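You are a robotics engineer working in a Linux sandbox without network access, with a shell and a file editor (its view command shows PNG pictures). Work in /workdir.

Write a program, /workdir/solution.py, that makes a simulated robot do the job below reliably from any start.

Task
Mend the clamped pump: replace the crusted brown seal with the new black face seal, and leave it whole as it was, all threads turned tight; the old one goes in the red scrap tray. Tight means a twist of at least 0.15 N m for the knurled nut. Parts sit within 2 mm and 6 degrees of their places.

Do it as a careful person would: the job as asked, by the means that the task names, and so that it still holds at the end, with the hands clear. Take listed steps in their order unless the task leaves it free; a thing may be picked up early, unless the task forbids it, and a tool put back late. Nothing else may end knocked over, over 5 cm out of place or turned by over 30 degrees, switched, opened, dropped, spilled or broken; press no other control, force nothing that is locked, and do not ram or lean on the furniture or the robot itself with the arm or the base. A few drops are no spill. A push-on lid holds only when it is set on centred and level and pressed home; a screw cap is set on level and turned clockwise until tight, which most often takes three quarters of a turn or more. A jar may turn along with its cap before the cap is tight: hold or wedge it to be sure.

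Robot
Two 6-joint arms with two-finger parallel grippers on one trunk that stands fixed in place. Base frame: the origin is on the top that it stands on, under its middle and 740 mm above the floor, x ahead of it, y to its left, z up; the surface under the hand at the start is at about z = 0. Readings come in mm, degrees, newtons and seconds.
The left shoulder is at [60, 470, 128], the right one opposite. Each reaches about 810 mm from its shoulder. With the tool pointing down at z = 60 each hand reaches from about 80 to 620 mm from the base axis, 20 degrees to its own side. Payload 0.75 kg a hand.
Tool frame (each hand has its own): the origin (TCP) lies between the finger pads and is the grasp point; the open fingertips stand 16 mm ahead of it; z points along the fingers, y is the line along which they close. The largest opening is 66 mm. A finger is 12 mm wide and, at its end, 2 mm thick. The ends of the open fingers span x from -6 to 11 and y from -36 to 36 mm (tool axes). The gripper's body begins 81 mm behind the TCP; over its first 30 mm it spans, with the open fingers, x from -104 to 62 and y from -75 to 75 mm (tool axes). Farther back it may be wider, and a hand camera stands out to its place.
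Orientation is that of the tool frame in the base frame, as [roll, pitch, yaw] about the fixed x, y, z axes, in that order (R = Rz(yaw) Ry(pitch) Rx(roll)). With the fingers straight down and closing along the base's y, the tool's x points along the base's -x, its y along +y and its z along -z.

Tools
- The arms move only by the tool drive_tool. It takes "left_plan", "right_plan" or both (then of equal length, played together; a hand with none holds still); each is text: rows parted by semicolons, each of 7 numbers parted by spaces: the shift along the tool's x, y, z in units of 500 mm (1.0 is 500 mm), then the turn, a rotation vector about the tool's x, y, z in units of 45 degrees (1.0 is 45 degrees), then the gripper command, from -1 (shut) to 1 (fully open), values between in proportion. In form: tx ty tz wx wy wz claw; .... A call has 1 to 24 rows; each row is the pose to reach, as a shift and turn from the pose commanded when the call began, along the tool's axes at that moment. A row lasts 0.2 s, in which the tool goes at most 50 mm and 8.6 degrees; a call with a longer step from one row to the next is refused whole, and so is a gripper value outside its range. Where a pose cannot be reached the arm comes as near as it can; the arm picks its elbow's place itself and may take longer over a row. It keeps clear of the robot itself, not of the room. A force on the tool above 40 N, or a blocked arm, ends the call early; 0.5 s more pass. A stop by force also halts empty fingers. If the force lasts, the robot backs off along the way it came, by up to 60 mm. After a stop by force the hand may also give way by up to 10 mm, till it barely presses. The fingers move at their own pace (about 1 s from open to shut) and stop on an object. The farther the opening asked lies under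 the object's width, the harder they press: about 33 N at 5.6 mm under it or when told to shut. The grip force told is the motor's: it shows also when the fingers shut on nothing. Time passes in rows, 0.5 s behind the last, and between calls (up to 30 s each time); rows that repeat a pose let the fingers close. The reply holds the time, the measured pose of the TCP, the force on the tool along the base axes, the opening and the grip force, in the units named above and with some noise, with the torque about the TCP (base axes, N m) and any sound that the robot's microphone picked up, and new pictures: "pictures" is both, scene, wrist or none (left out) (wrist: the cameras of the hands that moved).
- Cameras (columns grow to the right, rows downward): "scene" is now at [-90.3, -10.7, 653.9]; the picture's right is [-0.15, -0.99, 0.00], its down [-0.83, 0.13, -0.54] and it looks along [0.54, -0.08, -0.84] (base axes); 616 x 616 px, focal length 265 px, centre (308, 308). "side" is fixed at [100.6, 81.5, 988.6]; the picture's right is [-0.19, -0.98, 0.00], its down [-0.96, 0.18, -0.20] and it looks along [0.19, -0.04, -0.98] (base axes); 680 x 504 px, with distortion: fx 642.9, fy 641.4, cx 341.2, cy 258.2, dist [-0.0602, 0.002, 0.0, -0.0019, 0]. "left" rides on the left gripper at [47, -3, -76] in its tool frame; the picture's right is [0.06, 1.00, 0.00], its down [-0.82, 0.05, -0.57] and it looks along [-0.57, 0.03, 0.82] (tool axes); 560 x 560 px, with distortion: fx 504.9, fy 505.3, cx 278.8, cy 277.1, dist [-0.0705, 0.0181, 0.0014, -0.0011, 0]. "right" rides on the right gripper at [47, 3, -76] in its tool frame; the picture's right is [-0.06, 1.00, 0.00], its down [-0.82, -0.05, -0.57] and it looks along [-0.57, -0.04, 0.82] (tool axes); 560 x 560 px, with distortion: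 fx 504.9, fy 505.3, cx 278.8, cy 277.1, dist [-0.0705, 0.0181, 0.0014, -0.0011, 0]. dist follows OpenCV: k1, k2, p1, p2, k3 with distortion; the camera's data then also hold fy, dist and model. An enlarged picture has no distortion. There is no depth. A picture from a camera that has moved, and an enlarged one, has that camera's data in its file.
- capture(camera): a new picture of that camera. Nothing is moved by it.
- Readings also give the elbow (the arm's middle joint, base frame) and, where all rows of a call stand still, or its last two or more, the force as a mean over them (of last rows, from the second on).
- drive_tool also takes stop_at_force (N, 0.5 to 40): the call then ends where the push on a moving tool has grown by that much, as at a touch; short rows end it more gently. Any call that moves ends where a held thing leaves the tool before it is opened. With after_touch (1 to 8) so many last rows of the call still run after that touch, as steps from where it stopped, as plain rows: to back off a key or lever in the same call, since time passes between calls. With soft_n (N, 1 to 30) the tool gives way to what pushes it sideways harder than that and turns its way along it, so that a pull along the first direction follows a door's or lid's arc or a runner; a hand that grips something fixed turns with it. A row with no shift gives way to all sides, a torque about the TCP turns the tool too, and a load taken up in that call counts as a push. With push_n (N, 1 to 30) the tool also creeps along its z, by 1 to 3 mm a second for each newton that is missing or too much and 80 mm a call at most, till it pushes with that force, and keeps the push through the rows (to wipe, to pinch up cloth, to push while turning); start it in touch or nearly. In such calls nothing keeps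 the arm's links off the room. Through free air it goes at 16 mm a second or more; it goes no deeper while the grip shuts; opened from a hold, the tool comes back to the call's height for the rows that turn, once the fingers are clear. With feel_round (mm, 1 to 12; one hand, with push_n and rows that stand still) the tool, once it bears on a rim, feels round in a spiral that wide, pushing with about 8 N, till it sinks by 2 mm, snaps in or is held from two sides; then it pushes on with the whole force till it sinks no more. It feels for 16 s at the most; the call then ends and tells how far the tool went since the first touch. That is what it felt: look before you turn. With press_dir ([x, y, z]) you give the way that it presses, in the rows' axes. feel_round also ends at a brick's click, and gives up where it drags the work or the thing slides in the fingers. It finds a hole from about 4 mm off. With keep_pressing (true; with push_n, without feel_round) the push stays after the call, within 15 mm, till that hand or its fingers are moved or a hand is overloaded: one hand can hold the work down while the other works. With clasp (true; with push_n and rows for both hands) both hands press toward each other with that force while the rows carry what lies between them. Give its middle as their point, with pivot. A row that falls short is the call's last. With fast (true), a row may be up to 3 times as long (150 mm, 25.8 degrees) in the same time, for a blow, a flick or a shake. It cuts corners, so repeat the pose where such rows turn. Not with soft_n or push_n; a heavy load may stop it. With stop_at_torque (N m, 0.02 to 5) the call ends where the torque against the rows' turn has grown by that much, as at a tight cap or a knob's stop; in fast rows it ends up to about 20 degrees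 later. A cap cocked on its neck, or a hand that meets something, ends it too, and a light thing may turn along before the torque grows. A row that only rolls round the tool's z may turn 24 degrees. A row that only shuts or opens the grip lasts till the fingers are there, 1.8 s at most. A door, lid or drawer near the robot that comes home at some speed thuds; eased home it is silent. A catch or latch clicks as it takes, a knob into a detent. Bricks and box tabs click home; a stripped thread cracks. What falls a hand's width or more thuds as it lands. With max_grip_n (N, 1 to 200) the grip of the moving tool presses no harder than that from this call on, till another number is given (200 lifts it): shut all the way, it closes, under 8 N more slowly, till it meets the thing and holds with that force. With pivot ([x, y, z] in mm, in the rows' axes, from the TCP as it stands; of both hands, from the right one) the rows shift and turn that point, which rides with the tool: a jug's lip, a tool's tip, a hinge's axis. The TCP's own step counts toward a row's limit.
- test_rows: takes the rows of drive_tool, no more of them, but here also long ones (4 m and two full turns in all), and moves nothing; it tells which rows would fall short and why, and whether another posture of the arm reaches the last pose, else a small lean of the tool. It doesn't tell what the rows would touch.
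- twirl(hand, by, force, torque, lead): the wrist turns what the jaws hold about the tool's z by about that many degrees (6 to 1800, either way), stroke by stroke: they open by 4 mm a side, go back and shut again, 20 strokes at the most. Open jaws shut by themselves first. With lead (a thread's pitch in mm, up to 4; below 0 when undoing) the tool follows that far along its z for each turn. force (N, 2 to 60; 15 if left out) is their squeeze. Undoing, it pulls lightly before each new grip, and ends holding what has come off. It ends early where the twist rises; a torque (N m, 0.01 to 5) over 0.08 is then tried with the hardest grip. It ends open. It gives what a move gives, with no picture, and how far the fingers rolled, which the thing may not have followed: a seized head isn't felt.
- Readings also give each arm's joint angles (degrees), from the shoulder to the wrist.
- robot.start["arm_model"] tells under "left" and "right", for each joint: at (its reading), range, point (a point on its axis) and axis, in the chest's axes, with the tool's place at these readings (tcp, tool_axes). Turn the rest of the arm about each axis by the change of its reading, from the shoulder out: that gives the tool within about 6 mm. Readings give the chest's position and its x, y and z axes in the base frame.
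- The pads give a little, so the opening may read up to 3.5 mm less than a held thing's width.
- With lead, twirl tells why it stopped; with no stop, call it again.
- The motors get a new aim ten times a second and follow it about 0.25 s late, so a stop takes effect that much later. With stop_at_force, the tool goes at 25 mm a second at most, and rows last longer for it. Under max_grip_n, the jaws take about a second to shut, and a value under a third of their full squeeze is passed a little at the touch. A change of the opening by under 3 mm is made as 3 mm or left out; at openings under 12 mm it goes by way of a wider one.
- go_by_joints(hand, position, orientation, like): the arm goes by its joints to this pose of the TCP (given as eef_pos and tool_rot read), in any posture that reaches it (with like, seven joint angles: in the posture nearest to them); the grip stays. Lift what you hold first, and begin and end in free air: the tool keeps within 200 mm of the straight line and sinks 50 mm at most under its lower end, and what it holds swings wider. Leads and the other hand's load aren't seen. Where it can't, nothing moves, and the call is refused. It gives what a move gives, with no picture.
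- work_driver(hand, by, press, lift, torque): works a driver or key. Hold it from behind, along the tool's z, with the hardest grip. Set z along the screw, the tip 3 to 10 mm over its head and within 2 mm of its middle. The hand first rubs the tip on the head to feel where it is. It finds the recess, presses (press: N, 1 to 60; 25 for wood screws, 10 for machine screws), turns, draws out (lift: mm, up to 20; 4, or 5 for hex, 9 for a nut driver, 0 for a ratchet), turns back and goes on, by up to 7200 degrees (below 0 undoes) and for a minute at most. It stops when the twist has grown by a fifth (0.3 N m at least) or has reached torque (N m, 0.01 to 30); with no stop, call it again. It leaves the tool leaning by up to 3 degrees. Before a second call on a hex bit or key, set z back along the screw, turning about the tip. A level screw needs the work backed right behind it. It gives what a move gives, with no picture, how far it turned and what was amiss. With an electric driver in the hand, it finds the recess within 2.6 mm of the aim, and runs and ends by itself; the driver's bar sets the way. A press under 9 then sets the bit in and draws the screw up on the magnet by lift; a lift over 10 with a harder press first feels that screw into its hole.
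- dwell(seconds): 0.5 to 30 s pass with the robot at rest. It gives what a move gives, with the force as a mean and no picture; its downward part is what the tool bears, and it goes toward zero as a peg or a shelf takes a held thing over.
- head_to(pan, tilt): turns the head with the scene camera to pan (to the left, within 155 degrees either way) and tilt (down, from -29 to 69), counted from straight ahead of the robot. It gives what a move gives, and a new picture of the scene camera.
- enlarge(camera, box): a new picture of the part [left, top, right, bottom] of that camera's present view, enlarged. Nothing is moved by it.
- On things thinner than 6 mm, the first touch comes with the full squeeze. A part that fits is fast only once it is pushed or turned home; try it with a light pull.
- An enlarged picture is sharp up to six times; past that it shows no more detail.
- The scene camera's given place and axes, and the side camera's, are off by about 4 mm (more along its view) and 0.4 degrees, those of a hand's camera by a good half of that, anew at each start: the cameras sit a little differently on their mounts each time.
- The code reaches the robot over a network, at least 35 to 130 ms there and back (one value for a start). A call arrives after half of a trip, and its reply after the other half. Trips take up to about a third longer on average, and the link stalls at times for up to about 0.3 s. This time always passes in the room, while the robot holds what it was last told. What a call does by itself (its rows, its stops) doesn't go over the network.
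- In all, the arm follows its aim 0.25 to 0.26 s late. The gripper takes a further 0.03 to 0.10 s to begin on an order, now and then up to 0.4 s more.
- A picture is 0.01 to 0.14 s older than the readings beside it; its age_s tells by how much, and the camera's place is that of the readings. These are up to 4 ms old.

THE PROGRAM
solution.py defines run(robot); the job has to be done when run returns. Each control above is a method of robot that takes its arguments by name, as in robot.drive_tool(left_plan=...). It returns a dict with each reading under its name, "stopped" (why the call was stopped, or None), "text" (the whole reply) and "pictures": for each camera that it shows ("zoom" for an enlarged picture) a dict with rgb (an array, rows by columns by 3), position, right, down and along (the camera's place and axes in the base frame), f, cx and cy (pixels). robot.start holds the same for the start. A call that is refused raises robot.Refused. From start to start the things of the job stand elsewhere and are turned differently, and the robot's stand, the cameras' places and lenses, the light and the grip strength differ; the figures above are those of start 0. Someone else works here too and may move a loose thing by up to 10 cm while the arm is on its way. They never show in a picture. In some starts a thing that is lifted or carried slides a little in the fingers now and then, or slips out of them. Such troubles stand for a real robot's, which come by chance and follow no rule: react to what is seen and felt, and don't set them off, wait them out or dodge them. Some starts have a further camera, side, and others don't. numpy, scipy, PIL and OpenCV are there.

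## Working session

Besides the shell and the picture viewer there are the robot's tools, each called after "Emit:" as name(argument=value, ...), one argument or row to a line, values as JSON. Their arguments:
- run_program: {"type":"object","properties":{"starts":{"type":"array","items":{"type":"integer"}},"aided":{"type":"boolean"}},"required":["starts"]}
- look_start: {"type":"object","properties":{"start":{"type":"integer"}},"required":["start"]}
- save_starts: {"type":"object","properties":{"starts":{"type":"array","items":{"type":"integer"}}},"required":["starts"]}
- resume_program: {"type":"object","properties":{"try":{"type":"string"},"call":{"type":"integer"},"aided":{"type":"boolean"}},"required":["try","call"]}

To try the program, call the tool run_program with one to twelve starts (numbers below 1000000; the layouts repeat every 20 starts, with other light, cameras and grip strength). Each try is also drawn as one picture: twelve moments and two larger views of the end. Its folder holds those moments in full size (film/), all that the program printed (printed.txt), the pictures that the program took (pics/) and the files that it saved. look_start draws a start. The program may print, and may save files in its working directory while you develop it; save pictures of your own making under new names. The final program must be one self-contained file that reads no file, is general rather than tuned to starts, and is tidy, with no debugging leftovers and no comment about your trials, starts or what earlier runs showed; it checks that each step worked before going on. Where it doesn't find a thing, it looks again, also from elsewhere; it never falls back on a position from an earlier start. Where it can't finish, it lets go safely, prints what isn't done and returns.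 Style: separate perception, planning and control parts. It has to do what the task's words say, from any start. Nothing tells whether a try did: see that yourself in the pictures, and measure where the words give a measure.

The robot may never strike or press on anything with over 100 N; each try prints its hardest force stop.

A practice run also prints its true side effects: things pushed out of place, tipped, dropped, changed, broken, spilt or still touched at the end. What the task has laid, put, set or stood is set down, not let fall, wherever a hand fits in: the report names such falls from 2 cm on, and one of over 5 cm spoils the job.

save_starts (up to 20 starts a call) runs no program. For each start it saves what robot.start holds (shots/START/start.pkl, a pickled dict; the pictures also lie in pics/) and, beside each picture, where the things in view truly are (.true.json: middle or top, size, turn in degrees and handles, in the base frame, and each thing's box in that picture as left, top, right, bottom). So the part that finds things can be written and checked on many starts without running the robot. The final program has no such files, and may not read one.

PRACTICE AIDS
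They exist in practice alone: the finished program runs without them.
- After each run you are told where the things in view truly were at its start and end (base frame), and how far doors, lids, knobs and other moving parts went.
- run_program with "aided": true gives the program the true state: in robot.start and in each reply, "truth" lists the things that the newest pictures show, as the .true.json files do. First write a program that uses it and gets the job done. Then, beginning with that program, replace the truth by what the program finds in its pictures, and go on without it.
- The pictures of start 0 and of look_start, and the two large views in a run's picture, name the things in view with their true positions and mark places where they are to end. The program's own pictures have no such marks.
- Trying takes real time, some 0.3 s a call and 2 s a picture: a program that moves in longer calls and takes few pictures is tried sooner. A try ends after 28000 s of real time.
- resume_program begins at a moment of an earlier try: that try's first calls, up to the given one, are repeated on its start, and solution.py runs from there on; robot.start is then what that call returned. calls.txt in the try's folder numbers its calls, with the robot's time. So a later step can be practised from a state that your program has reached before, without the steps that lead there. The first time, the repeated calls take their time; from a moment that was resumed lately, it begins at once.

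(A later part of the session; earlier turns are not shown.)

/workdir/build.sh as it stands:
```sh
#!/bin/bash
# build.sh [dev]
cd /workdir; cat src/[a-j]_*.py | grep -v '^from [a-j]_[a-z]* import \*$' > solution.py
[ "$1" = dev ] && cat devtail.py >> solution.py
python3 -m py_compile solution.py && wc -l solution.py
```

Emit:
run_program(
  starts=[112,113,114,115,116,117,118,119,120,121,122,123],
  aided=true,
)

```text
start 112: the program ran to its end; ended at 1177 s after 709 calls; force stops 0; side effects: none; picture: runs/029_start112/film.png
truly, at the start (base frame, mm): black face seal middle [305.0, -141.0, 6.0], turned -67.0 degrees; pump housing middle [272.0, 0.0, 105.0], turned -90.0 degrees; pump impeller middle [285.0, 0.0, 96.0], turned -90.0 degrees; knurled nut middle [285.0, 46.0, 118.0], turned -90.0 degrees; knurled nut middle [285.0, -46.0, 118.0], turned -90.0 degrees; scrap top [225.0, -280.0, 4.0], turned -90.0 degrees; leaflet middle [494.0, -20.0, 133.0], turned -104.0 degrees; red scrap tray middle [225.0, -280.0, 14.0], turned -90.0 degrees
truly, at the end (base frame, mm): black face seal middle [285.0, 0.0, 80.0], turned -81.0 degrees; pump housing middle [272.0, 0.0, 105.0], turned -90.0 degrees; pump impeller middle [285.0, 0.0, 96.0], turned -90.0 degrees; knurled nut middle [285.0, 46.0, 118.0], turned -112.0 degrees; knurled nut middle [285.0, -46.0, 118.0], turned -177.0 degrees; crusted brown seal middle [225.0, -276.0, 10.0], turned -105.0 degrees; scrap top [226.0, -279.0, 4.0], turned -90.0 degrees; red scrap tray middle [226.0, -279.0, 14.0], turned -90.0 degrees; parts bin middle [575.0, -560.0, 63.0], turned -93.0 degrees; pipe elbow middle [615.0, 420.0, 24.0], turned -60.0 degrees
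  injected drop right nut [260. -86. 108.]
  injected
  injected drop impeller [286.   2. 135.]
  injected
The pump is mended.
real 1180 cpu 87 calls 709

start 113: the program ran to its end; ended at 2869 s after 1812 calls; force stops 0; side effects: none; picture: runs/029_start113/film.png
truly, at the start (base frame, mm): black face seal middle [344.0, 166.0, 6.0], turned 64.0 degrees; pump housing middle [272.0, 50.0, 105.0], turned -90.0 degrees; pump impeller middle [285.0, 50.0, 96.0], turned -90.0 degrees; knurled nut middle [285.0, 96.0, 118.0], turned -90.0 degrees; knurled nut middle [285.0, 4.0, 118.0], turned -90.0 degrees; scrap top [225.0, -230.0, 4.0], turned -90.0 degrees; leaflet middle [509.0, 96.0, 133.0], turned -82.0 degrees; red scrap tray middle [225.0, -230.0, 14.0], turned -90.0 degrees
truly, at the end (base frame, mm): black face seal middle [285.0, 50.0, 80.0], turned 52.0 degrees; pump housing middle [272.0, 49.0, 105.0], turned -90.0 degrees; pump impeller middle [285.0, 50.0, 96.0], turned -150.0 degrees; knurled nut middle [285.0, 96.0, 119.0], turned -24.0 degrees; knurled nut middle [285.0, 4.0, 119.0], turned 118.0 degrees; crusted brown seal middle [227.0, -230.0, 10.0], turned -113.0 degrees; scrap top [226.0, -229.0, 4.0], turned -90.0 degrees; red scrap tray middle [226.0, -229.0, 14.0], turned -90.0 degrees; parts bin middle [575.0, -510.0, 63.0], turned -93.0 degrees; leaflet middle [509.0, 96.0, 133.0], turned -82.0 degrees; pipe elbow middle [615.0, 470.0, 24.0], turned -60.0 degrees
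  the right arm stopped: stopped in row 6 (right hand): the held thing left the tool; the commanded pose is now the measured one
  injected drop impeller [261.  57. 129.]
  injected
  injected drop right nut [228. -17.  97.]
  injected
  the right nut doesn't run on its thread
  the right nut doesn't get tight
  the right nut doesn't get tight
  the right nut doesn't get tight
  the right nut doesn't get tight
  the right nut doesn't get tight
Could not turn the right nut snug: it didn't work in several tries.
Not done: turn the right nut snug; tighten the left nut; tighten the right nut; check the pump and the tray.
real 2484 cpu 147 calls 1812

start 114: the program ran to its end; ended at 1555 s after 855 calls; force stops 0; side effects: none; picture: runs/029_start114/film.png
truly, at the start (base frame, mm): black face seal middle [109.0, 224.0, 6.0], turned -74.0 degrees; pump housing middle [122.0, 100.0, 105.0], turned -90.0 degrees; pump impeller middle [135.0, 100.0, 96.0], turned -90.0 degrees; knurled nut middle [135.0, 146.0, 118.0], turned -90.0 degrees; knurled nut middle [135.0, 54.0, 118.0], turned -90.0 degrees; scrap top [75.0, -180.0, 4.0], turned -90.0 degrees; parts bin middle [425.0, -460.0, 63.0], turned -93.0 degrees; pipe elbow middle [465.0, 520.0, 24.0], turned -60.0 degrees; leaflet middle [326.0, 25.0, 133.0], turned -85.0 degrees; hose clip middle [425.0, 660.0, 6.0], turned -20.0 degrees
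truly, at the end (base frame, mm): black face seal middle [135.0, 100.0, 80.0], turned -165.0 degrees; pump housing middle [122.0, 100.0, 105.0], turned -90.0 degrees; pump impeller middle [135.0, 100.0, 96.0], turned -90.0 degrees; knurled nut middle [135.0, 146.0, 118.0], turned 174.0 degrees; knurled nut middle [135.0, 54.0, 118.0], turned 147.0 degrees; crusted brown seal middle [76.0, -179.0, 10.0], turned -74.0 degrees; scrap top [75.0, -179.0, 4.0], turned -90.0 degrees; parts bin middle [425.0, -460.0, 63.0], turned -93.0 degrees; pipe elbow middle [469.0, 522.0, 24.0], turned -59.0 degrees; red scrap tray middle [75.0, -179.0, 14.0], turned -90.0 degrees; leaflet middle [326.0, 25.0, 133.0], turned -85.0 degrees; hose clip middle [425.0, 660.0, 6.0], turned -20.0 degrees
  injected drop new seal [130. 172. 135.]
  injected
  injected drop housing [237. 362.  84.]
  injected
  the fingers don't get down to the housing
The pump is mended.
real 1614 cpu 184 calls 855

start 115: the program ran to its end; ended at 1405 s after 759 calls; force stops 0; side effects: none; picture: runs/029_start115/film.png
truly, at the start (base frame, mm): black face seal middle [104.0, 173.0, 6.0], turned -73.0 degrees; pump housing middle [272.0, 100.0, 105.0], turned -90.0 degrees; pump impeller middle [285.0, 100.0, 96.0], turned -90.0 degrees; knurled nut middle [285.0, 146.0, 118.0], turned -90.0 degrees; knurled nut middle [285.0, 54.0, 118.0], turned -90.0 degrees; scrap top [225.0, -180.0, 4.0], turned -90.0 degrees; leaflet middle [463.0, 96.0, 133.0], turned -93.0 degrees; red scrap tray middle [225.0, -180.0, 14.0], turned -90.0 degrees; pipe elbow middle [615.0, 520.0, 24.0], turned -60.0 degrees
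truly, at the end (base frame, mm): black face seal middle [285.0, 100.0, 80.0], turned -44.0 degrees; pump housing middle [272.0, 100.0, 105.0], turned -90.0 degrees; pump impeller middle [285.0, 100.0, 96.0], turned -90.0 degrees; knurled nut middle [285.0, 146.0, 118.0], turned -27.0 degrees; knurled nut middle [285.0, 54.0, 118.0], turned -141.0 degrees; crusted brown seal middle [228.0, -182.0, 10.0], turned -74.0 degrees; scrap top [225.0, -179.0, 4.0], turned -90.0 degrees; red scrap tray middle [225.0, -179.0, 14.0], turned -90.0 degrees; leaflet middle [463.0, 96.0, 133.0], turned -93.0 degrees; parts bin middle [575.0, -460.0, 63.0], turned -93.0 degrees
  injected drop housing [226.  67. 117.]
  injected
  injected drop left nut [297. 176. 132.]
  injected
The pump is mended.
real 1656 cpu 257 calls 759

start 116: the program ran to its end; ended at 1533 s after 855 calls; force stops 0; side effects: none; picture: runs/029_start116/film.png
truly, at the start (base frame, mm): black face seal middle [286.0, -15.0, 6.0], turned -123.0 degrees; pump housing middle [172.0, 0.0, 105.0], turned -90.0 degrees; pump impeller middle [185.0, 0.0, 96.0], turned -90.0 degrees; knurled nut middle [185.0, 46.0, 118.0], turned -90.0 degrees; knurled nut middle [185.0, -46.0, 118.0], turned -90.0 degrees; scrap top [125.0, -280.0, 4.0], turned -90.0 degrees; leaflet middle [459.0, 61.0, 133.0], turned -91.0 degrees; red scrap tray middle [125.0, -280.0, 14.0], turned -90.0 degrees
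truly, at the end (base frame, mm): black face seal middle [185.0, 0.0, 80.0], turned -76.0 degrees; pump housing middle [172.0, 0.0, 105.0], turned -90.0 degrees; pump impeller middle [185.0, 0.0, 96.0], turned -90.0 degrees; knurled nut middle [185.0, 46.0, 118.0], turned -175.0 degrees; knurled nut middle [185.0, -46.0, 118.0], turned 166.0 degrees; crusted brown seal middle [129.0, -280.0, 10.0], turned 98.0 degrees; scrap top [127.0, -279.0, 4.0], turned -90.0 degrees; red scrap tray middle [127.0, -279.0, 14.0], turned -90.0 degrees; pipe elbow middle [515.0, 420.0, 24.0], turned -60.0 degrees; parts bin middle [475.0, -560.0, 63.0], turned -93.0 degrees; hose clip middle [475.0, 560.0, 6.0], turned -20.0 degrees; leaflet middle [459.0, 61.0, 133.0], turned -91.0 degrees
  injected drop old seal [186. -17. 146.]
  injected
  the left arm can't reach [275. 207.  12.]
  the left arm can't reach [275. 207.  12.]
  the fingers don't get down to the old seal
  the right nut is not where it was
  injected drop right nut [277. -86.  79.]
  injected
The pump is mended.
real 1571 cpu 134 calls 855

start 117: the program ran to its end; ended at 1187 s after 732 calls; force stops 0; side effects: none; picture: runs/029_start117/film.png
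truly, at the start (base frame, mm): black face seal middle [348.0, 121.0, 6.0], turned 15.0 degrees; pump housing middle [222.0, 100.0, 105.0], turned -90.0 degrees; pump impeller middle [235.0, 100.0, 96.0], turned -90.0 degrees; knurled nut middle [235.0, 146.0, 118.0], turned -90.0 degrees; knurled nut middle [235.0, 54.0, 118.0], turned -90.0 degrees; scrap top [175.0, -180.0, 4.0], turned -90.0 degrees; red scrap tray middle [175.0, -180.0, 14.0], turned -90.0 degrees; leaflet middle [525.0, 94.0, 133.0], turned -93.0 degrees
truly, at the end (base frame, mm): black face seal middle [235.0, 100.0, 80.0], turned -4.0 degrees; pump housing middle [221.0, 100.0, 105.0], turned -90.0 degrees; pump impeller middle [235.0, 100.0, 96.0], turned -90.0 degrees; knurled nut middle [235.0, 146.0, 118.0], turned 108.0 degrees; knurled nut middle [235.0, 54.0, 118.0], turned 141.0 degrees; crusted brown seal middle [174.0, -183.0, 10.0], turned -94.0 degrees; scrap top [175.0, -179.0, 4.0], turned -90.0 degrees; red scrap tray middle [175.0, -179.0, 14.0], turned -90.0 degrees; parts bin middle [525.0, -460.0, 63.0], turned -93.0 degrees; pipe elbow middle [565.0, 520.0, 24.0], turned -60.0 degrees; leaflet middle [525.0, 94.0, 133.0], turned -93.0 degrees
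  injected drop left nut [236. 152. 163.]
  injected
  injected drop old seal [237. 107. 109.]
  injected
The pump is mended.
real 1145 cpu 73 calls 732

start 118: the program ran to its end; ended at 1462 s after 797 calls; force stops 0; side effects: none; picture: runs/029_start118/film.png
truly, at the start (base frame, mm): black face seal middle [218.0, 16.0, 6.0], turned -13.0 degrees; pump housing middle [122.0, -50.0, 105.0], turned -90.0 degrees; pump impeller middle [135.0, -50.0, 96.0], turned -90.0 degrees; knurled nut middle [135.0, -4.0, 118.0], turned -90.0 degrees; knurled nut middle [135.0, -96.0, 118.0], turned -90.0 degrees; scrap top [128.0, -195.0, 4.0], turned -86.0 degrees; hose clip middle [425.0, 510.0, 6.0], turned -20.0 degrees; pipe elbow middle [465.0, 370.0, 24.0], turned -60.0 degrees; red scrap tray middle [128.0, -195.0, 14.0], turned -86.0 degrees; leaflet middle [379.0, -15.0, 133.0], turned -95.0 degrees; parts bin middle [425.0, -610.0, 63.0], turned -93.0 degrees
truly, at the end (base frame, mm): black face seal middle [135.0, -50.0, 80.0], turned 3.0 degrees; pump housing middle [121.0, -50.0, 105.0], turned -90.0 degrees; pump impeller middle [135.0, -50.0, 96.0], turned -90.0 degrees; knurled nut middle [135.0, -4.0, 118.0], turned -170.0 degrees; knurled nut middle [135.0, -96.0, 118.0], turned 111.0 degrees; crusted brown seal middle [128.0, -194.0, 10.0], turned -131.0 degrees; scrap top [128.0, -195.0, 4.0], turned -86.0 degrees; pipe elbow middle [465.0, 370.0, 24.0], turned -60.0 degrees; hose clip middle [425.0, 510.0, 6.0], turned -20.0 degrees; red scrap tray middle [128.0, -195.0, 14.0], turned -86.0 degrees; parts bin middle [425.0, -610.0, 63.0], turned -93.0 degrees; leaflet middle [379.0, -15.0, 133.0], turned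 -95.0 degrees
  the fingers don't get down to the housing
  injected drop housing [ 81. 140.  21.]
  injected
  injected drop housing [ 94.  83. 130.]
  injected
The pump is mended.
real 1559 cpu 178 calls 797

start 119: the program ran to its end; ended at 2278 s after 922 calls; force stops 0; side effects: none; picture: runs/029_start119/film.png
truly, at the start (base frame, mm): black face seal middle [91.0, 53.0, 6.0], turned -13.0 degrees; pump housing middle [172.0, 100.0, 105.0], turned -90.0 degrees; pump impeller middle [185.0, 100.0, 96.0], turned -90.0 degrees; knurled nut middle [185.0, 146.0, 118.0], turned -90.0 degrees; knurled nut middle [185.0, 54.0, 118.0], turned -90.0 degrees; scrap top [125.0, -180.0, 4.0], turned -90.0 degrees; pipe elbow middle [515.0, 520.0, 24.0], turned -60.0 degrees; parts bin middle [475.0, -460.0, 63.0], turned -93.0 degrees; leaflet middle [428.0, 68.0, 133.0], turned -86.0 degrees; hose clip middle [475.0, 660.0, 6.0], turned -20.0 degrees
truly, at the end (base frame, mm): black face seal middle [185.0, 100.0, 80.0], turned 12.0 degrees; pump housing middle [172.0, 100.0, 105.0], turned -90.0 degrees; pump impeller middle [185.0, 100.0, 96.0], turned -150.0 degrees; knurled nut middle [185.0, 146.0, 118.0], turned 167.0 degrees; knurled nut middle [185.0, 54.0, 118.0], turned 155.0 degrees; crusted brown seal middle [124.0, -178.0, 10.0], turned -90.0 degrees; scrap top [125.0, -179.0, 4.0], turned -90.0 degrees; parts bin middle [475.0, -460.0, 63.0], turned -93.0 degrees; red scrap tray middle [125.0, -179.0, 14.0], turned -90.0 degrees; pipe elbow middle [515.0, 520.0, 24.0], turned -60.0 degrees; leaflet middle [428.0, 68.0, 133.0], turned -86.0 degrees
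  injected drop housing [148. 187. 143.]
  injected
  the left arm stopped: out of reach
  the left arm stopped: out of reach
  the housing is not in sight
  injected drop impeller [192. 102. 136.]
  injected
  the impeller is not where it was
  the impeller is not where it was
The pump is mended.
real 2751 cpu 944 calls 922

start 120: the program ran to its end; ended at 1462 s after 799 calls; force stops 0; side effects: none; picture: runs/029_start120/film.png
truly, at the start (base frame, mm): black face seal middle [314.0, 114.0, 6.0], turned -96.0 degrees; pump housing middle [322.0, 0.0, 105.0], turned -90.0 degrees; pump impeller middle [335.0, 0.0, 96.0], turned -90.0 degrees; knurled nut middle [335.0, 46.0, 118.0], turned -90.0 degrees; knurled nut middle [335.0, -46.0, 118.0], turned -90.0 degrees; scrap top [297.0, -130.0, 4.0], turned 158.0 degrees; red scrap tray middle [297.0, -130.0, 14.0], turned 158.0 degrees; leaflet middle [580.0, 52.0, 133.0], turned -100.0 degrees
truly, at the end (base frame, mm): black face seal middle [335.0, 0.0, 80.0], turned -91.0 degrees; pump housing middle [322.0, 0.0, 105.0], turned -90.0 degrees; pump impeller middle [335.0, 0.0, 96.0], turned -90.0 degrees; knurled nut middle [335.0, 46.0, 118.0], turned 61.0 degrees; knurled nut middle [335.0, -46.0, 118.0], turned 81.0 degrees; crusted brown seal middle [299.0, -125.0, 10.0], turned -136.0 degrees; scrap top [297.0, -130.0, 4.0], turned 158.0 degrees; red scrap tray middle [297.0, -130.0, 14.0], turned 158.0 degrees
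  the left arm stopped: stopped in row 7 (left hand): the held thing left the tool; the commanded pose is now the measured one
  injected drop old seal [341.  -1. 111.]
  injected
  injected drop housing [249.  44.  84.]
  injected
The pump is mended.
real 1623 cpu 213 calls 799

start 121: the program ran to its end; ended at 1314 s after 728 calls; force stops 0; side effects: none; picture: runs/029_start121/film.png
truly, at the start (base frame, mm): black face seal middle [212.0, 105.0, 6.0], turned -4.0 degrees; pump housing middle [322.0, -50.0, 105.0], turned -90.0 degrees; pump impeller middle [335.0, -50.0, 96.0], turned -90.0 degrees; knurled nut middle [335.0, -4.0, 118.0], turned -90.0 degrees; knurled nut middle [335.0, -96.0, 118.0], turned -90.0 degrees; scrap top [275.0, -330.0, 4.0], turned -90.0 degrees; red scrap tray middle [275.0, -330.0, 14.0], turned -90.0 degrees; leaflet middle [643.0, -59.0, 133.0], turned -98.0 degrees
truly, at the end (base frame, mm): black face seal middle [335.0, -50.0, 80.0], turned -18.0 degrees; pump housing middle [322.0, -50.0, 105.0], turned -90.0 degrees; pump impeller middle [335.0, -50.0, 96.0], turned -90.0 degrees; knurled nut middle [335.0, -4.0, 118.0], turned -170.0 degrees; knurled nut middle [335.0, -96.0, 118.0], turned -132.0 degrees; crusted brown seal middle [275.0, -333.0, 10.0], turned -120.0 degrees; scrap top [275.0, -330.0, 4.0], turned -90.0 degrees; red scrap tray middle [275.0, -330.0, 14.0], turned -90.0 degrees
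  injected drop housing [346. -49. 191.]
  injected
  injected drop right nut [ 381. -124.  112.]
  injected
The pump is mended.
real 1472 cpu 189 calls 728

start 122: the program ran to its end; ended at 1013 s after 576 calls; force stops 0; side effects: none; picture: runs/029_start122/film.png
truly, at the start (base frame, mm): black face seal middle [341.0, 260.0, 6.0], turned -65.0 degrees; pump housing middle [272.0, 100.0, 105.0], turned -90.0 degrees; pump impeller middle [285.0, 100.0, 96.0], turned -90.0 degrees; knurled nut middle [285.0, 146.0, 118.0], turned -90.0 degrees; knurled nut middle [285.0, 54.0, 118.0], turned -90.0 degrees; scrap top [225.0, -180.0, 4.0], turned -90.0 degrees; red scrap tray middle [225.0, -180.0, 14.0], turned -90.0 degrees; leaflet middle [536.0, -13.0, 133.0], turned -106.0 degrees
truly, at the end (base frame, mm): black face seal middle [285.0, 100.0, 80.0], turned -95.0 degrees; pump housing middle [272.0, 99.0, 105.0], turned -90.0 degrees; pump impeller middle [285.0, 100.0, 96.0], turned 90.0 degrees; knurled nut middle [285.0, 146.0, 123.0], turned 163.0 degrees; knurled nut middle [240.0, -23.0, 6.0], turned -98.0 degrees; crusted brown seal middle [227.0, -177.0, 10.0], turned -62.0 degrees; scrap top [225.0, -179.0, 4.0], turned -90.0 degrees; red scrap tray middle [225.0, -179.0, 14.0], turned -90.0 degrees; parts bin middle [575.0, -460.0, 63.0], turned -93.0 degrees
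  the left arm stopped: stopped in row 6 (left hand): the held thing left the tool; the commanded pose is now the measured one
  injected drop impeller [231.  24.  91.]
  injected
  injected drop left nut [287. 147. 136.]
  injected
  the left arm stopped: stopped in row 6 (left hand): the held thing left the tool; the commanded pose is now the measured one
  the left arm stopped: stopped in row 6 (left hand): the held thing left the tool; the commanded pose is now the measured one
  the left arm stopped: stopped in row 6 (left hand): the held thing left the tool; the commanded pose is now the measured one
  the left arm stopped: stopped in row 6 (left hand): the held thing left the tool; the commanded pose is now the measured one
  the left arm stopped: stopped in row 6 (left hand): the held thing left the tool; the commanded pose is now the measured one
Could not put on the left nut: it didn't work in several tries.
Not done: put on the left nut; run the left nut down; put on the right nut; turn the right nut snug; tighten the left nut; tighten the right nut; check the pump and the tray.
real 1012 cpu 93 calls 576

start 123: the program ran to its end; ended at 2932 s after 1845 calls; force stops 0; side effects: none; picture: runs/029_start123/film.png
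truly, at the start (base frame, mm): black face seal middle [119.0, 171.0, 6.0], turned 10.0 degrees; pump housing middle [322.0, 150.0, 105.0], turned -90.0 degrees; pump impeller middle [335.0, 150.0, 96.0], turned -90.0 degrees; knurled nut middle [335.0, 196.0, 118.0], turned -90.0 degrees; knurled nut middle [335.0, 104.0, 118.0], turned -90.0 degrees; scrap top [275.0, -130.0, 4.0], turned -90.0 degrees; parts bin middle [625.0, -410.0, 63.0], turned -93.0 degrees
truly, at the end (base frame, mm): black face seal middle [335.0, 150.0, 80.0], turned 38.0 degrees; pump housing middle [322.0, 150.0, 105.0], turned -90.0 degrees; pump impeller middle [335.0, 150.0, 96.0], turned -90.0 degrees; knurled nut middle [335.0, 196.0, 119.0], turned 74.0 degrees; knurled nut middle [335.0, 105.0, 119.0], turned 78.0 degrees; crusted brown seal middle [276.0, -134.0, 10.0], turned -109.0 degrees; scrap top [275.0, -130.0, 4.0], turned -90.0 degrees; red scrap tray middle [275.0, -130.0, 14.0], turned -90.0 degrees
  injected drop right nut [337.  97. 157.]
  injected
  injected drop housing [268. 185. 113.]
  injected
  the right arm stopped: stopped in row 15 (right hand): the held thing left the tool; the commanded pose is now the measured one
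  the right nut doesn't get tight
  the right nut doesn't get tight
  the right nut doesn't get tight
  the right nut doesn't get tight
  the right nut doesn't get tight
  the right nut doesn't get tight
Could not turn the right nut snug: it didn't work in several tries.
Not done: turn the right nut snug; tighten the left nut; tighten the right nut; check the pump and the tray.
real 2885 cpu 320 calls 1845
```

```bash
cd /workdir && ls && wc -l src/* && cat build.sh && ls runs | tail -15
```

```text
__pycache__
an1.py
an2.py
an3.py
an4.py
ba0.py
ba1.pkl
ba1.py
ba2.pkl
ba2.py
ba3.pkl
ba3.py
ba4.py
ba4f.pkl
ba5.py
ba6.py
ba7.py
ba8.py
ba9.py
build.sh
dev.py
devextra.py
devlog.py
devtail.py
e0.py
e1.py
e2.py
e3.py
e3m.py
exp.sh
fz.py
ga.py
inject.py
kin0.py
lg.py
lg2.py
lg3.py
lib0.py
mont.py
pic.py
pics
pics.py
poses0.pkl
rp.py
runs
shots
slides.py
solution.py
solution_028.py
src
src_mid
src_old
start0
sub.py
t1.py
t10.py
t11.py
t12.py
t13.py
t14.py
t15.py
t16.py
t17.py
t18.py
t19.py
t2.py
t20.py
t21.py
t3.py
t4.py
t5.py
t6.py
t7.py
t8.py
t9.py
und.py
v
      0 src/__pycache__
    101 src/a_geometry.py
    123 src/b_shapes.py
    263 src/c_parts.py
    225 src/d_fitting.py
    201 src/e_scene.py
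    334 src/f_planning.py
    215 src/g_arm.py
    137 src/h_watch.py
    340 src/i_skills.py
    142 src/j_job.py
   2081 totalwc: src/__pycache__: Is a directory
```

```bash
cd /workdir && cat src/i_*.py src/j_*.py
```

```text
from h_watch import *
# ======================================================================
# Control: handling the parts
# ======================================================================

def headroom(part, tool):
    """How far the tool has to rise for its fingertips to be over a part."""
    return part.skin[:, 2].max() - apply(tool, (0, 0, FINGER_TIP))[2]


class Hands:
    """Both arms at work, one at a time."""

    def __init__(self, link, scene, watch):
        self.link, self.scene, self.watch = link, scene, watch
        self.arms = {side: Arm(link, side) for side in ("left", "right")}
        self.planner = Planner(scene, {side: arm.chain for side, arm in self.arms.items()})

    def travel(self, arm, goal, step=25.0):
        """Go to a pose, over what is in the way."""
        skin = hand_skin(max(arm.opening, round(arm.width())))
        if arm.part:
            load = apply(arm.held, arm.part.kind.shape.skin[::3])
            skin = np.vstack([skin, load, load + min(arm.band.height, 16) * Z])
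        start, end = arm.joints(), arm.chain.posture(goal)
        first, last = start, end
        if self.scene.pump is not None:
            first, last = self.planner.route(arm.side, start, end, skin, [arm.part])
        arm.follow(arm.stations(start, first, step / 2) + arm.stations(first, last, step, straight=False)
                   + arm.stations(last, end, step / 2))
        if not arm.is_at(goal, 12, 15):
            raise Trouble(f"the {arm.side} arm didn't get to {goal[:3, 3].round()}")

    def parking(self, arm, azimuth=0.0):
        return shifted(stance((0, 0, FINGER_TIP), azimuth), (260, math.copysign(380, arm.chain.shoulder[1]), 275))

    def park(self, but=None):
        for arm in self.arms.values():
            if arm is not but and not arm.parked:
                self.travel(arm, self.parking(arm), 35)
                arm.parked = True

    def take(self, side):
        """The arm of this side, calibrated, with the other one out of its way."""
        arm = self.arms[side]
        self.park(but=arm)
        if not arm.calibrated:
            self.calibrate(arm)
        return arm

    def calibrate(self, arm):
        """Find how the camera sits, then see the pump from near by."""
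        fits, inward = [], -np.sign(arm.chain.shoulder[1])
        for azimuth, opening in ((45, 56), (45, 36), (75, 56), (75, 36), (15, 56), (105, 46)):
            arm.opening = opening
            self.travel(arm, self.parking(arm, inward * azimuth))
            arm.grip(opening)
            fits = sorted(fits + [self.watch.check_fingers(arm)], key=lambda fit: -fit.share)[:2]
            if len(fits) == 2 and fits[1].share > 0.92:
                break
        if fits[1].share < 0.7:
            raise Trouble(f"the {arm.side} hand's camera doesn't make out its fingers")
        arm.camera = inverse(nudged(fits[0].frame, difference(fits[1].frame, fits[0].frame) / 2))
        arm.opening = FULL_OPENING
        for distance in (150, 110):
            tool, cost = self.planner.lookout(arm.side, apply(self.scene.pump, 60 * Z), distance)
            if np.isfinite(cost):
                self.travel(arm, tool)
                self.watch.fix(arm, arm.look(), first=not arm.calibrated)
                arm.calibrated = True
        if not arm.calibrated:
            raise Trouble(f"the {arm.side} hand can't get a view of the pump")

    def search(self, part):
        """Look for a lost part with a hand's camera, from one lead to the next."""
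        leads = self.scene.leads(part, self.watch.overview, self.watch.earlier)
        for target in thinned(leads, 45)[:18]:
            with suppress(Trouble):
                frame, sure = self.look_for(part, [target] + [lead for lead in leads if math.dist(lead, target) < 45])
                if not sure:
                    middle = apply(frame, part.kind.middle)
                    frame = self.look_for(part, [middle - part.kind.middle[2] * Z])[0]
                    sure = math.dist(middle, apply(frame, part.kind.middle)) < 20
                if sure:
                    self.scene.note_found(part, frame)
                    self.scene.note_clutter(self.watch.overview)
                    return
        raise Trouble(f"the {part.name} is not in sight")

    def look_for(self, part, points):
        """Seek a part round these points, from a side that hasn't been tried yet."""
        side, tool = self.planner.vantage(points[0])
        self.planner.tried.append(tool)
        arm = self.take(side)
        arm.opening = FULL_OPENING
        self.travel(arm, tool)
        return self.watch.seek(arm, part, points)

    def pick(self, arm, part, band, grasp):
        standing, over = tilt_of(part.frame) < LEVEL, headroom(part, part.frame @ grasp)
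        arm.opening = band.opening
        self.travel(arm, shifted(part.frame @ grasp, (over + (22 if standing else 12)) * Z))
        self.watch.locate(arm, part, 25)
        arm.move(shifted(part.frame @ grasp, (over + 6) * Z), step=8)
        self.watch.locate(arm, part, 6)
        tool = part.frame @ grasp
        arm.move(tool, step=5)
        arm.settle(tool, 0.6, 0.7)
        if not arm.is_at(tool, 2, 2):
            raise Trouble(f"the fingers don't get down to the {part.name}")
        arm.part, arm.band, arm.held, part.fitted = part, band, inverse(arm.pose()) @ part.frame, False
        if abs(arm.grip(0) - band.width) > (2 if standing else 5):
            self.release(arm)
            part.lost = True
            raise Trouble(f"the fingers don't hold the {part.name} as they should")
        lift = part.kind.gates[0] + 6 if part.mounted else 15
        arm.move(shifted(tool, lift * Z), step=6, learn=False)
        if arm.pose()[2, 3] - tool[2, 3] < lift - 8:
            raise Trouble(f"the {part.name} doesn't come off")
        part.mounted = False
        if standing:
            self.watch.regard(arm)

    def release(self, arm):
        """Let go of a part that is borne by something, and draw back."""
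        part = arm.part
        arm.relax()
        part.frame, arm.part = arm.pose() @ arm.held, None
        arm.grip(arm.band.opening)
        arm.move(shifted(arm.pose(), (headroom(part, arm.pose()) + 10) * Z), step=6)

    def set_down(self, arm, goal):
        """Stand the held part on the table or in the tray."""
        part, in_tray = arm.part, self.scene.in_tray(goal[:3, 3])
        self.travel(arm, shifted(goal, (35 if in_tray else 22) * Z) @ inverse(arm.held), 20)
        view = self.watch.regard(arm)
        if in_tray:
            self.watch.check_tray(view)
        arm.move(shifted(goal, 8 * Z) @ inverse(arm.held), step=5)
        if arm.lower(goal @ inverse(arm.held)) > 10:
            raise Trouble(f"something is in the way of the {part.name}")
        self.release(arm)
        self.watch.locate(arm, part, 12)

    def lay(self, arm, goal):
        """Put the held part on the table, where it may settle as it likes."""
        self.travel(arm, shifted(goal, 18 * Z) @ inverse(arm.held), 20)
        arm.lower(goal @ inverse(arm.held))
        arm.part.lost = True
        self.release(arm)

    def line_up(self, arm, goal):
        """Bring the held part exactly to a pose over the pump, by sight of both."""
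        for _ in range(5):
            self.watch.fix(arm, self.watch.regard(arm))
            tool, foot = goal @ inverse(arm.held), arm.held[:3, 3]
            if arm.is_at(tool, 0.45, 1.5, foot):
                return
            arm.settle(tool, 0.3, 1.0, foot)

    def insert(self, arm, goal):
        """Put the held part over its shaft or studs, and send it home."""
        part, kind, snaps = arm.part, arm.part.kind, self.link.snaps

        def tool(height):
            return shifted(goal, height * Z) @ inverse(arm.held)

        def is_on():
            return arm.pose()[2, 3] - tool(0)[2, 3] < kind.on_under

        self.travel(arm, tool(kind.gates[0] + 10), 20)
        self.watch.fix(arm, self.watch.regard(arm))
        for _ in range(4):
            for gate in kind.gates:
                arm.move(tool(gate), step=4)
                self.line_up(arm, shifted(goal, gate * Z))
            arm.lower(tool(0))
            for _ in range(2):
                if kind.snaps and not is_on():  # its bore is tight from the mouth on
                    arm.press(6)
            if is_on():
                break
            arm.move(tool(kind.gates[0] + 4), step=5, learn=False)
        else:
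            raise Trouble(f"the {part.name} doesn't go on")
        part.mounted, part.rise = True, THREAD
        for force in np.arange(6, kind.push + 1, 4):
            if self.link.snaps == snaps and arm.push() < 30:
                arm.press(force)
        self.release(arm)
        offset = self.watch.locate(arm, part, 6)
        part.fitted = (offset[2] < (THREAD + 2.7 if kind is NUT else 3) and math.hypot(*offset[:2]) < 2
                       and (not kind.period or abs(wrap(offset[5], kind.period)) < 4)
                       and (not kind.snaps or self.link.snaps > snaps))
        if not part.fitted:
            raise Trouble(f"the {part.name} is not home")
        if kind is not NUT:
            part.frame = self.scene.pump @ part.seat

    def recover(self):
        """After trouble: see what has become of a held part, and leave both hands empty."""
        for arm in self.arms.values():
            part = arm.part
            if not arm.parked:
                self.planner.tried.append(arm.pose())
            if part:
                part.frame, part.lost = arm.pose() @ arm.held, True
                if arm.width() < 0.5 * arm.band.width:
                    arm.part, part.mounted = None, False
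                elif part.mounted:
                    self.release(arm)
                else:
                    self.put_aside(arm)
            if arm.opening < 20:
                arm.grip(32)

    def put_aside(self, arm):
        """Lay the held part on a place that is seen to be free, or else straight under the parked hand."""
        part = arm.part
        self.park()
        self.watch.survey()
        goals = (self.planner.resting_place(arm.side, part, arm.band, inverse(arm.held), rest)
                 for rest in part.kind.rests_like(part.frame))
        goal = next((goal for goal in goals if goal is not None), None)
        if goal is None:
            part.frame = arm.pose() @ arm.held
            goal = shifted(part.frame, (self.scene.relief(30)[cells_of(part.middle)] - part.skin[:, 2].min()) * Z)
        self.lay(arm, goal)


# ======================================================================
# Control: turning the nuts
# ======================================================================

class Wrench:
    """A hand over a nut that is on its stud."""

    END = 155.0      # a stroke goes from this roll of the hand to the opposite one
    PITCH = 0.8

    def __init__(self, hands, nut):
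        self.watch, self.nut = hands.watch, nut
        self.arm = arm = hands.take(hands.planner.turner(nut))
        arm.opening = NUT.band.opening
        outward = nut.frame[:3, 3] - arm.chain.shoulder
        hands.travel(arm, self.tool(18, math.degrees(math.atan2(outward[1], outward[0]))))
        self.watch.locate(arm, nut, 6)

    def tool(self, lift=0.0, azimuth=None):
        azimuth = yaw_of(self.arm.pose()) - 180 if azimuth is None else azimuth
        return shifted(stance((0, 0, FINGER_TIP), azimuth), self.nut.frame[:3, 3] + (NUT.band.low + lift) * Z)

    def gauge(self, roll):
        """Roll the open hand to the start of a stroke; tells how high the nut stands."""
        if not self.arm.is_at(self.tool(), 1.5, 25):
            self.arm.settle(self.tool(), 1.0, 1.5)
        self.arm.roll_to(roll)
        return self.watch.locate(self.arm, self.nut, 6)[2]

    def take_hold(self, force):
        tool = self.tool()
        self.arm.move(tool, step=6)
        self.arm.settle(tool, 0.8, 1.2)
        if abs(self.arm.grip(0, force) - NUT.band.width) > 2.5:
            raise Trouble(f"the fingers don't hold the {self.nut.name} as they should")

    def __enter__(self):
        return self

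    def __exit__(self, trouble, *_):
        if not trouble:
            self.arm.move(shifted(self.arm.pose(), 18 * Z), step=6)

    def undo(self):
        """Turn the nut till it stands loose on the end of its stud."""
        before = np.inf
        for _ in range(14):
            height = self.gauge(self.END)
            self.take_hold(200 if height < 0.8 or height < before + 0.2 < 3 else 20)
            self.arm.roll_to(-self.END)
            self.arm.grip(NUT.band.opening)
            if min(height, before) > THREAD - 1.1 and np.isfinite(before):
                self.nut.rise = THREAD
                return
            before = height
        raise Trouble(f"the {self.nut.name} doesn't come undone")

    def counted(self, roll):
        """Start a stroke; the nut's rise is kept by counting its turns, unless it is seen to be far from that."""
        miss = self.gauge(roll) - self.nut.rise
        self.nut.rise += miss / 2 if abs(miss) > 2.5 else 0

    def stroke(self, force, turning):
        """Grip the nut, turn it, count how far, and let go. Tells what the turning tells."""
        arm = self.arm
        self.take_hold(force)
        start, outcome = arm.rolled(), turning()
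        self.nut.rise -= self.PITCH * (arm.rolled() - start) / 360
        arm.relax()
        arm.grip(NUT.band.opening)
        return outcome

    def run_to(self, rise):
        """Turn the nut, where it runs freely, till it stands this high."""
        for _ in range(14):
            way = np.sign(self.nut.rise - rise)
            if abs(self.nut.rise - rise) < 0.1:
                return
            self.counted(-way * self.END)
            self.stroke(20 if way > 0 else 200, partial(self.spin, 360 * (self.nut.rise - rise) / self.PITCH))
        raise Trouble(f"the {self.nut.name} doesn't run on its thread")

    def spin(self, angle):
        self.arm.press(2)
        try:
            self.arm.roll_to(np.clip(self.arm.rolled() + angle, -self.END, self.END))
        except Trouble:
            if angle > 0 and self.nut.rise < 2.5:  # it threw the fingers off, so it has come down on its ear
                self.nut.rise = -0.2
            raise

    def tighten(self, torque):
        """Turn the nut down till it resists with this twist."""
        for _ in range(8):
            self.counted(-self.END)
            if self.stroke(200, partial(self.feel_round, torque)):
                return
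        raise Trouble(f"the {self.nut.name} doesn't get tight")

    def feel_round(self, torque):
        """One stroke in steps, the smaller the more it resists. Tells whether the twist got to this torque."""
        arm, twist = self.arm, 0.0
        while arm.rolled() < self.END - 15 and arm.width() > NUT.band.width - 1.8 and arm.is_at(self.tool(), 3, 4):
            arm.drive([arm.aim @ upright(0, 0, 0, 8 if twist > 0.14 or torque > 0.2 else 20)] * 3)
            twist = arm.twist()
            if twist >= torque:
                return True
        return False


from i_skills import *
# ======================================================================
# The job
# ======================================================================

class Job:
    TRIES = 6
    SNUG, TIGHT = 0.17, 0.30  # N m as the wrist reads them, with room for its noise and for friction

    def __init__(self, robot):
        link, self.scene = Link(robot), Scene()
        self.watch = Watch(link, self.scene)
        self.hands = Hands(link, self.scene, self.watch)
        self.planner = self.hands.planner

    def steps(self):
        scene, (first, second) = self.scene, self.scene.nuts
        return [("find the pump, the new seal and the tray", self.begin),
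                *[(f"take off the {part.name}", partial(self.take_off, part))
                  for part in (first, second, scene.housing, scene.impeller)],
                ("put the old seal in the scrap tray", self.scrap),
                *[(f"put on the {part.name}", partial(self.put_on, part))
                  for part in (scene.new_seal, scene.impeller, scene.housing, first)],
                (f"run the {first.name} down", self.run_down),
                (f"put on the {second.name}", partial(self.put_on, second)),
                (f"turn the {second.name} snug", self.make_snug),
                *[(f"tighten the {nut.name}", partial(self.tighten, nut)) for nut in scene.nuts],
                ("check the pump and the tray", self.check)]

    def persist(self, step):
        """Do a step, again if it doesn't work."""
        self.planner.tried.clear()
        for attempt in range(self.TRIES):
            try:
                if attempt:
                    self.hands.recover()
                    self.review()
                return step()
            except Trouble as trouble:
                print(f"  {trouble}")
        raise Trouble("it didn't work in several tries")

    def give_up(self):
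        for action in (self.hands.recover, self.hands.recover, self.hands.park):
            try:
                action()
            except Trouble as trouble:
                print(f"  {trouble}")

    def review(self):
        """Clear the view, look the table over, and search for what is missing."""
        self.hands.park()
        self.watch.survey()
        for part in self.scene.parts:
            if part.lost:
                self.hands.search(part)
        self.watch.earlier = self.watch.overview

    def begin(self):
        for arm in self.hands.arms.values():
            arm.anchor()
        self.review()

    def carry(self, part, arrived, plan, put):
        """Bring a part where the plan leads and put it there: by way of the table if need be, and upright."""
        for _ in range(8):
            if part.lost or not arrived():
                self.review()
            if arrived():
                return
            standing = tilt_of(part.frame) < LEVEL
            transfer = plan() if standing else self.planner.righting(part)
            if not np.isfinite(transfer.cost):
                part.lost = True
                raise Trouble(f"there is no way to carry the {part.name}")
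            arm = self.hands.take(transfer.side)
            self.hands.pick(arm, part, transfer.band, transfer.grasp)
            (put if transfer.final else self.hands.set_down if standing else self.hands.lay)(arm, transfer.goal)
        raise Trouble(f"the {part.name} doesn't get to its place")

    def take_off(self, part):
        if part.kind is NUT and part.mounted:
            with Wrench(self.hands, part) as wrench:
                wrench.undo()
        self.carry(part, lambda: self.scene.is_set_aside(part), lambda: self.planner.to_table(part),
                   self.hands.set_down)

    def scrap(self):
        scene, seal = self.scene, self.scene.old_seal
        self.carry(seal, lambda: scene.in_tray(seal.middle),
                   lambda: self.planner.to_place(seal, shifted(scene.tray, TRAY_FLOOR * Z), False), self.hands.set_down)

    def put_on(self, part):
        seat = self.scene.pump @ part.seat
        self.carry(part, lambda: part.fitted, lambda: self.planner.to_place(part, seat, True), self.hands.insert)

    def wrench(self, nut):
        """A hand over a nut that is to be turned down."""
        self.put_on(nut)
        return Wrench(self.hands, nut)

    def run_down(self):
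        """The first nut stops just short of its ear: pressing on it alone would tip the housing."""
        with self.wrench(self.scene.nuts[0]) as wrench:
            wrench.run_to(0.35)

    def make_snug(self):
        first, second = self.scene.nuts
        with self.wrench(second) as wrench:
            wrench.run_to(min(second.rise, 0.65))
            wrench.tighten(self.SNUG)
        if second.rise > first.rise + 0.8:
            with self.wrench(first) as wrench:
                wrench.run_to(first.rise + 0.5)
            raise Trouble("the housing sits askew")

    def tighten(self, nut):
        with self.wrench(nut) as wrench:
            wrench.tighten(self.TIGHT)

    def check(self):
        """See the pump whole, and the old seal still in the tray; the hands end clear of both."""
        self.review()
        self.watch.find_pump()
        self.scene.old_seal.lost = True
        self.hands.search(self.scene.old_seal)
        self.scrap()
        self.hands.park()


def run(robot):
    job = Job(robot)
    steps = job.steps()
    for index, (what, step) in enumerate(steps):
        try:
            job.persist(step)
        except Trouble as trouble:
            job.give_up()
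            print(f"Could not {what}: {trouble}.")
            print("Not done: " + "; ".join(name for name, _ in steps[index:]) + ".")
            return
    print("The pump is mended.")
```

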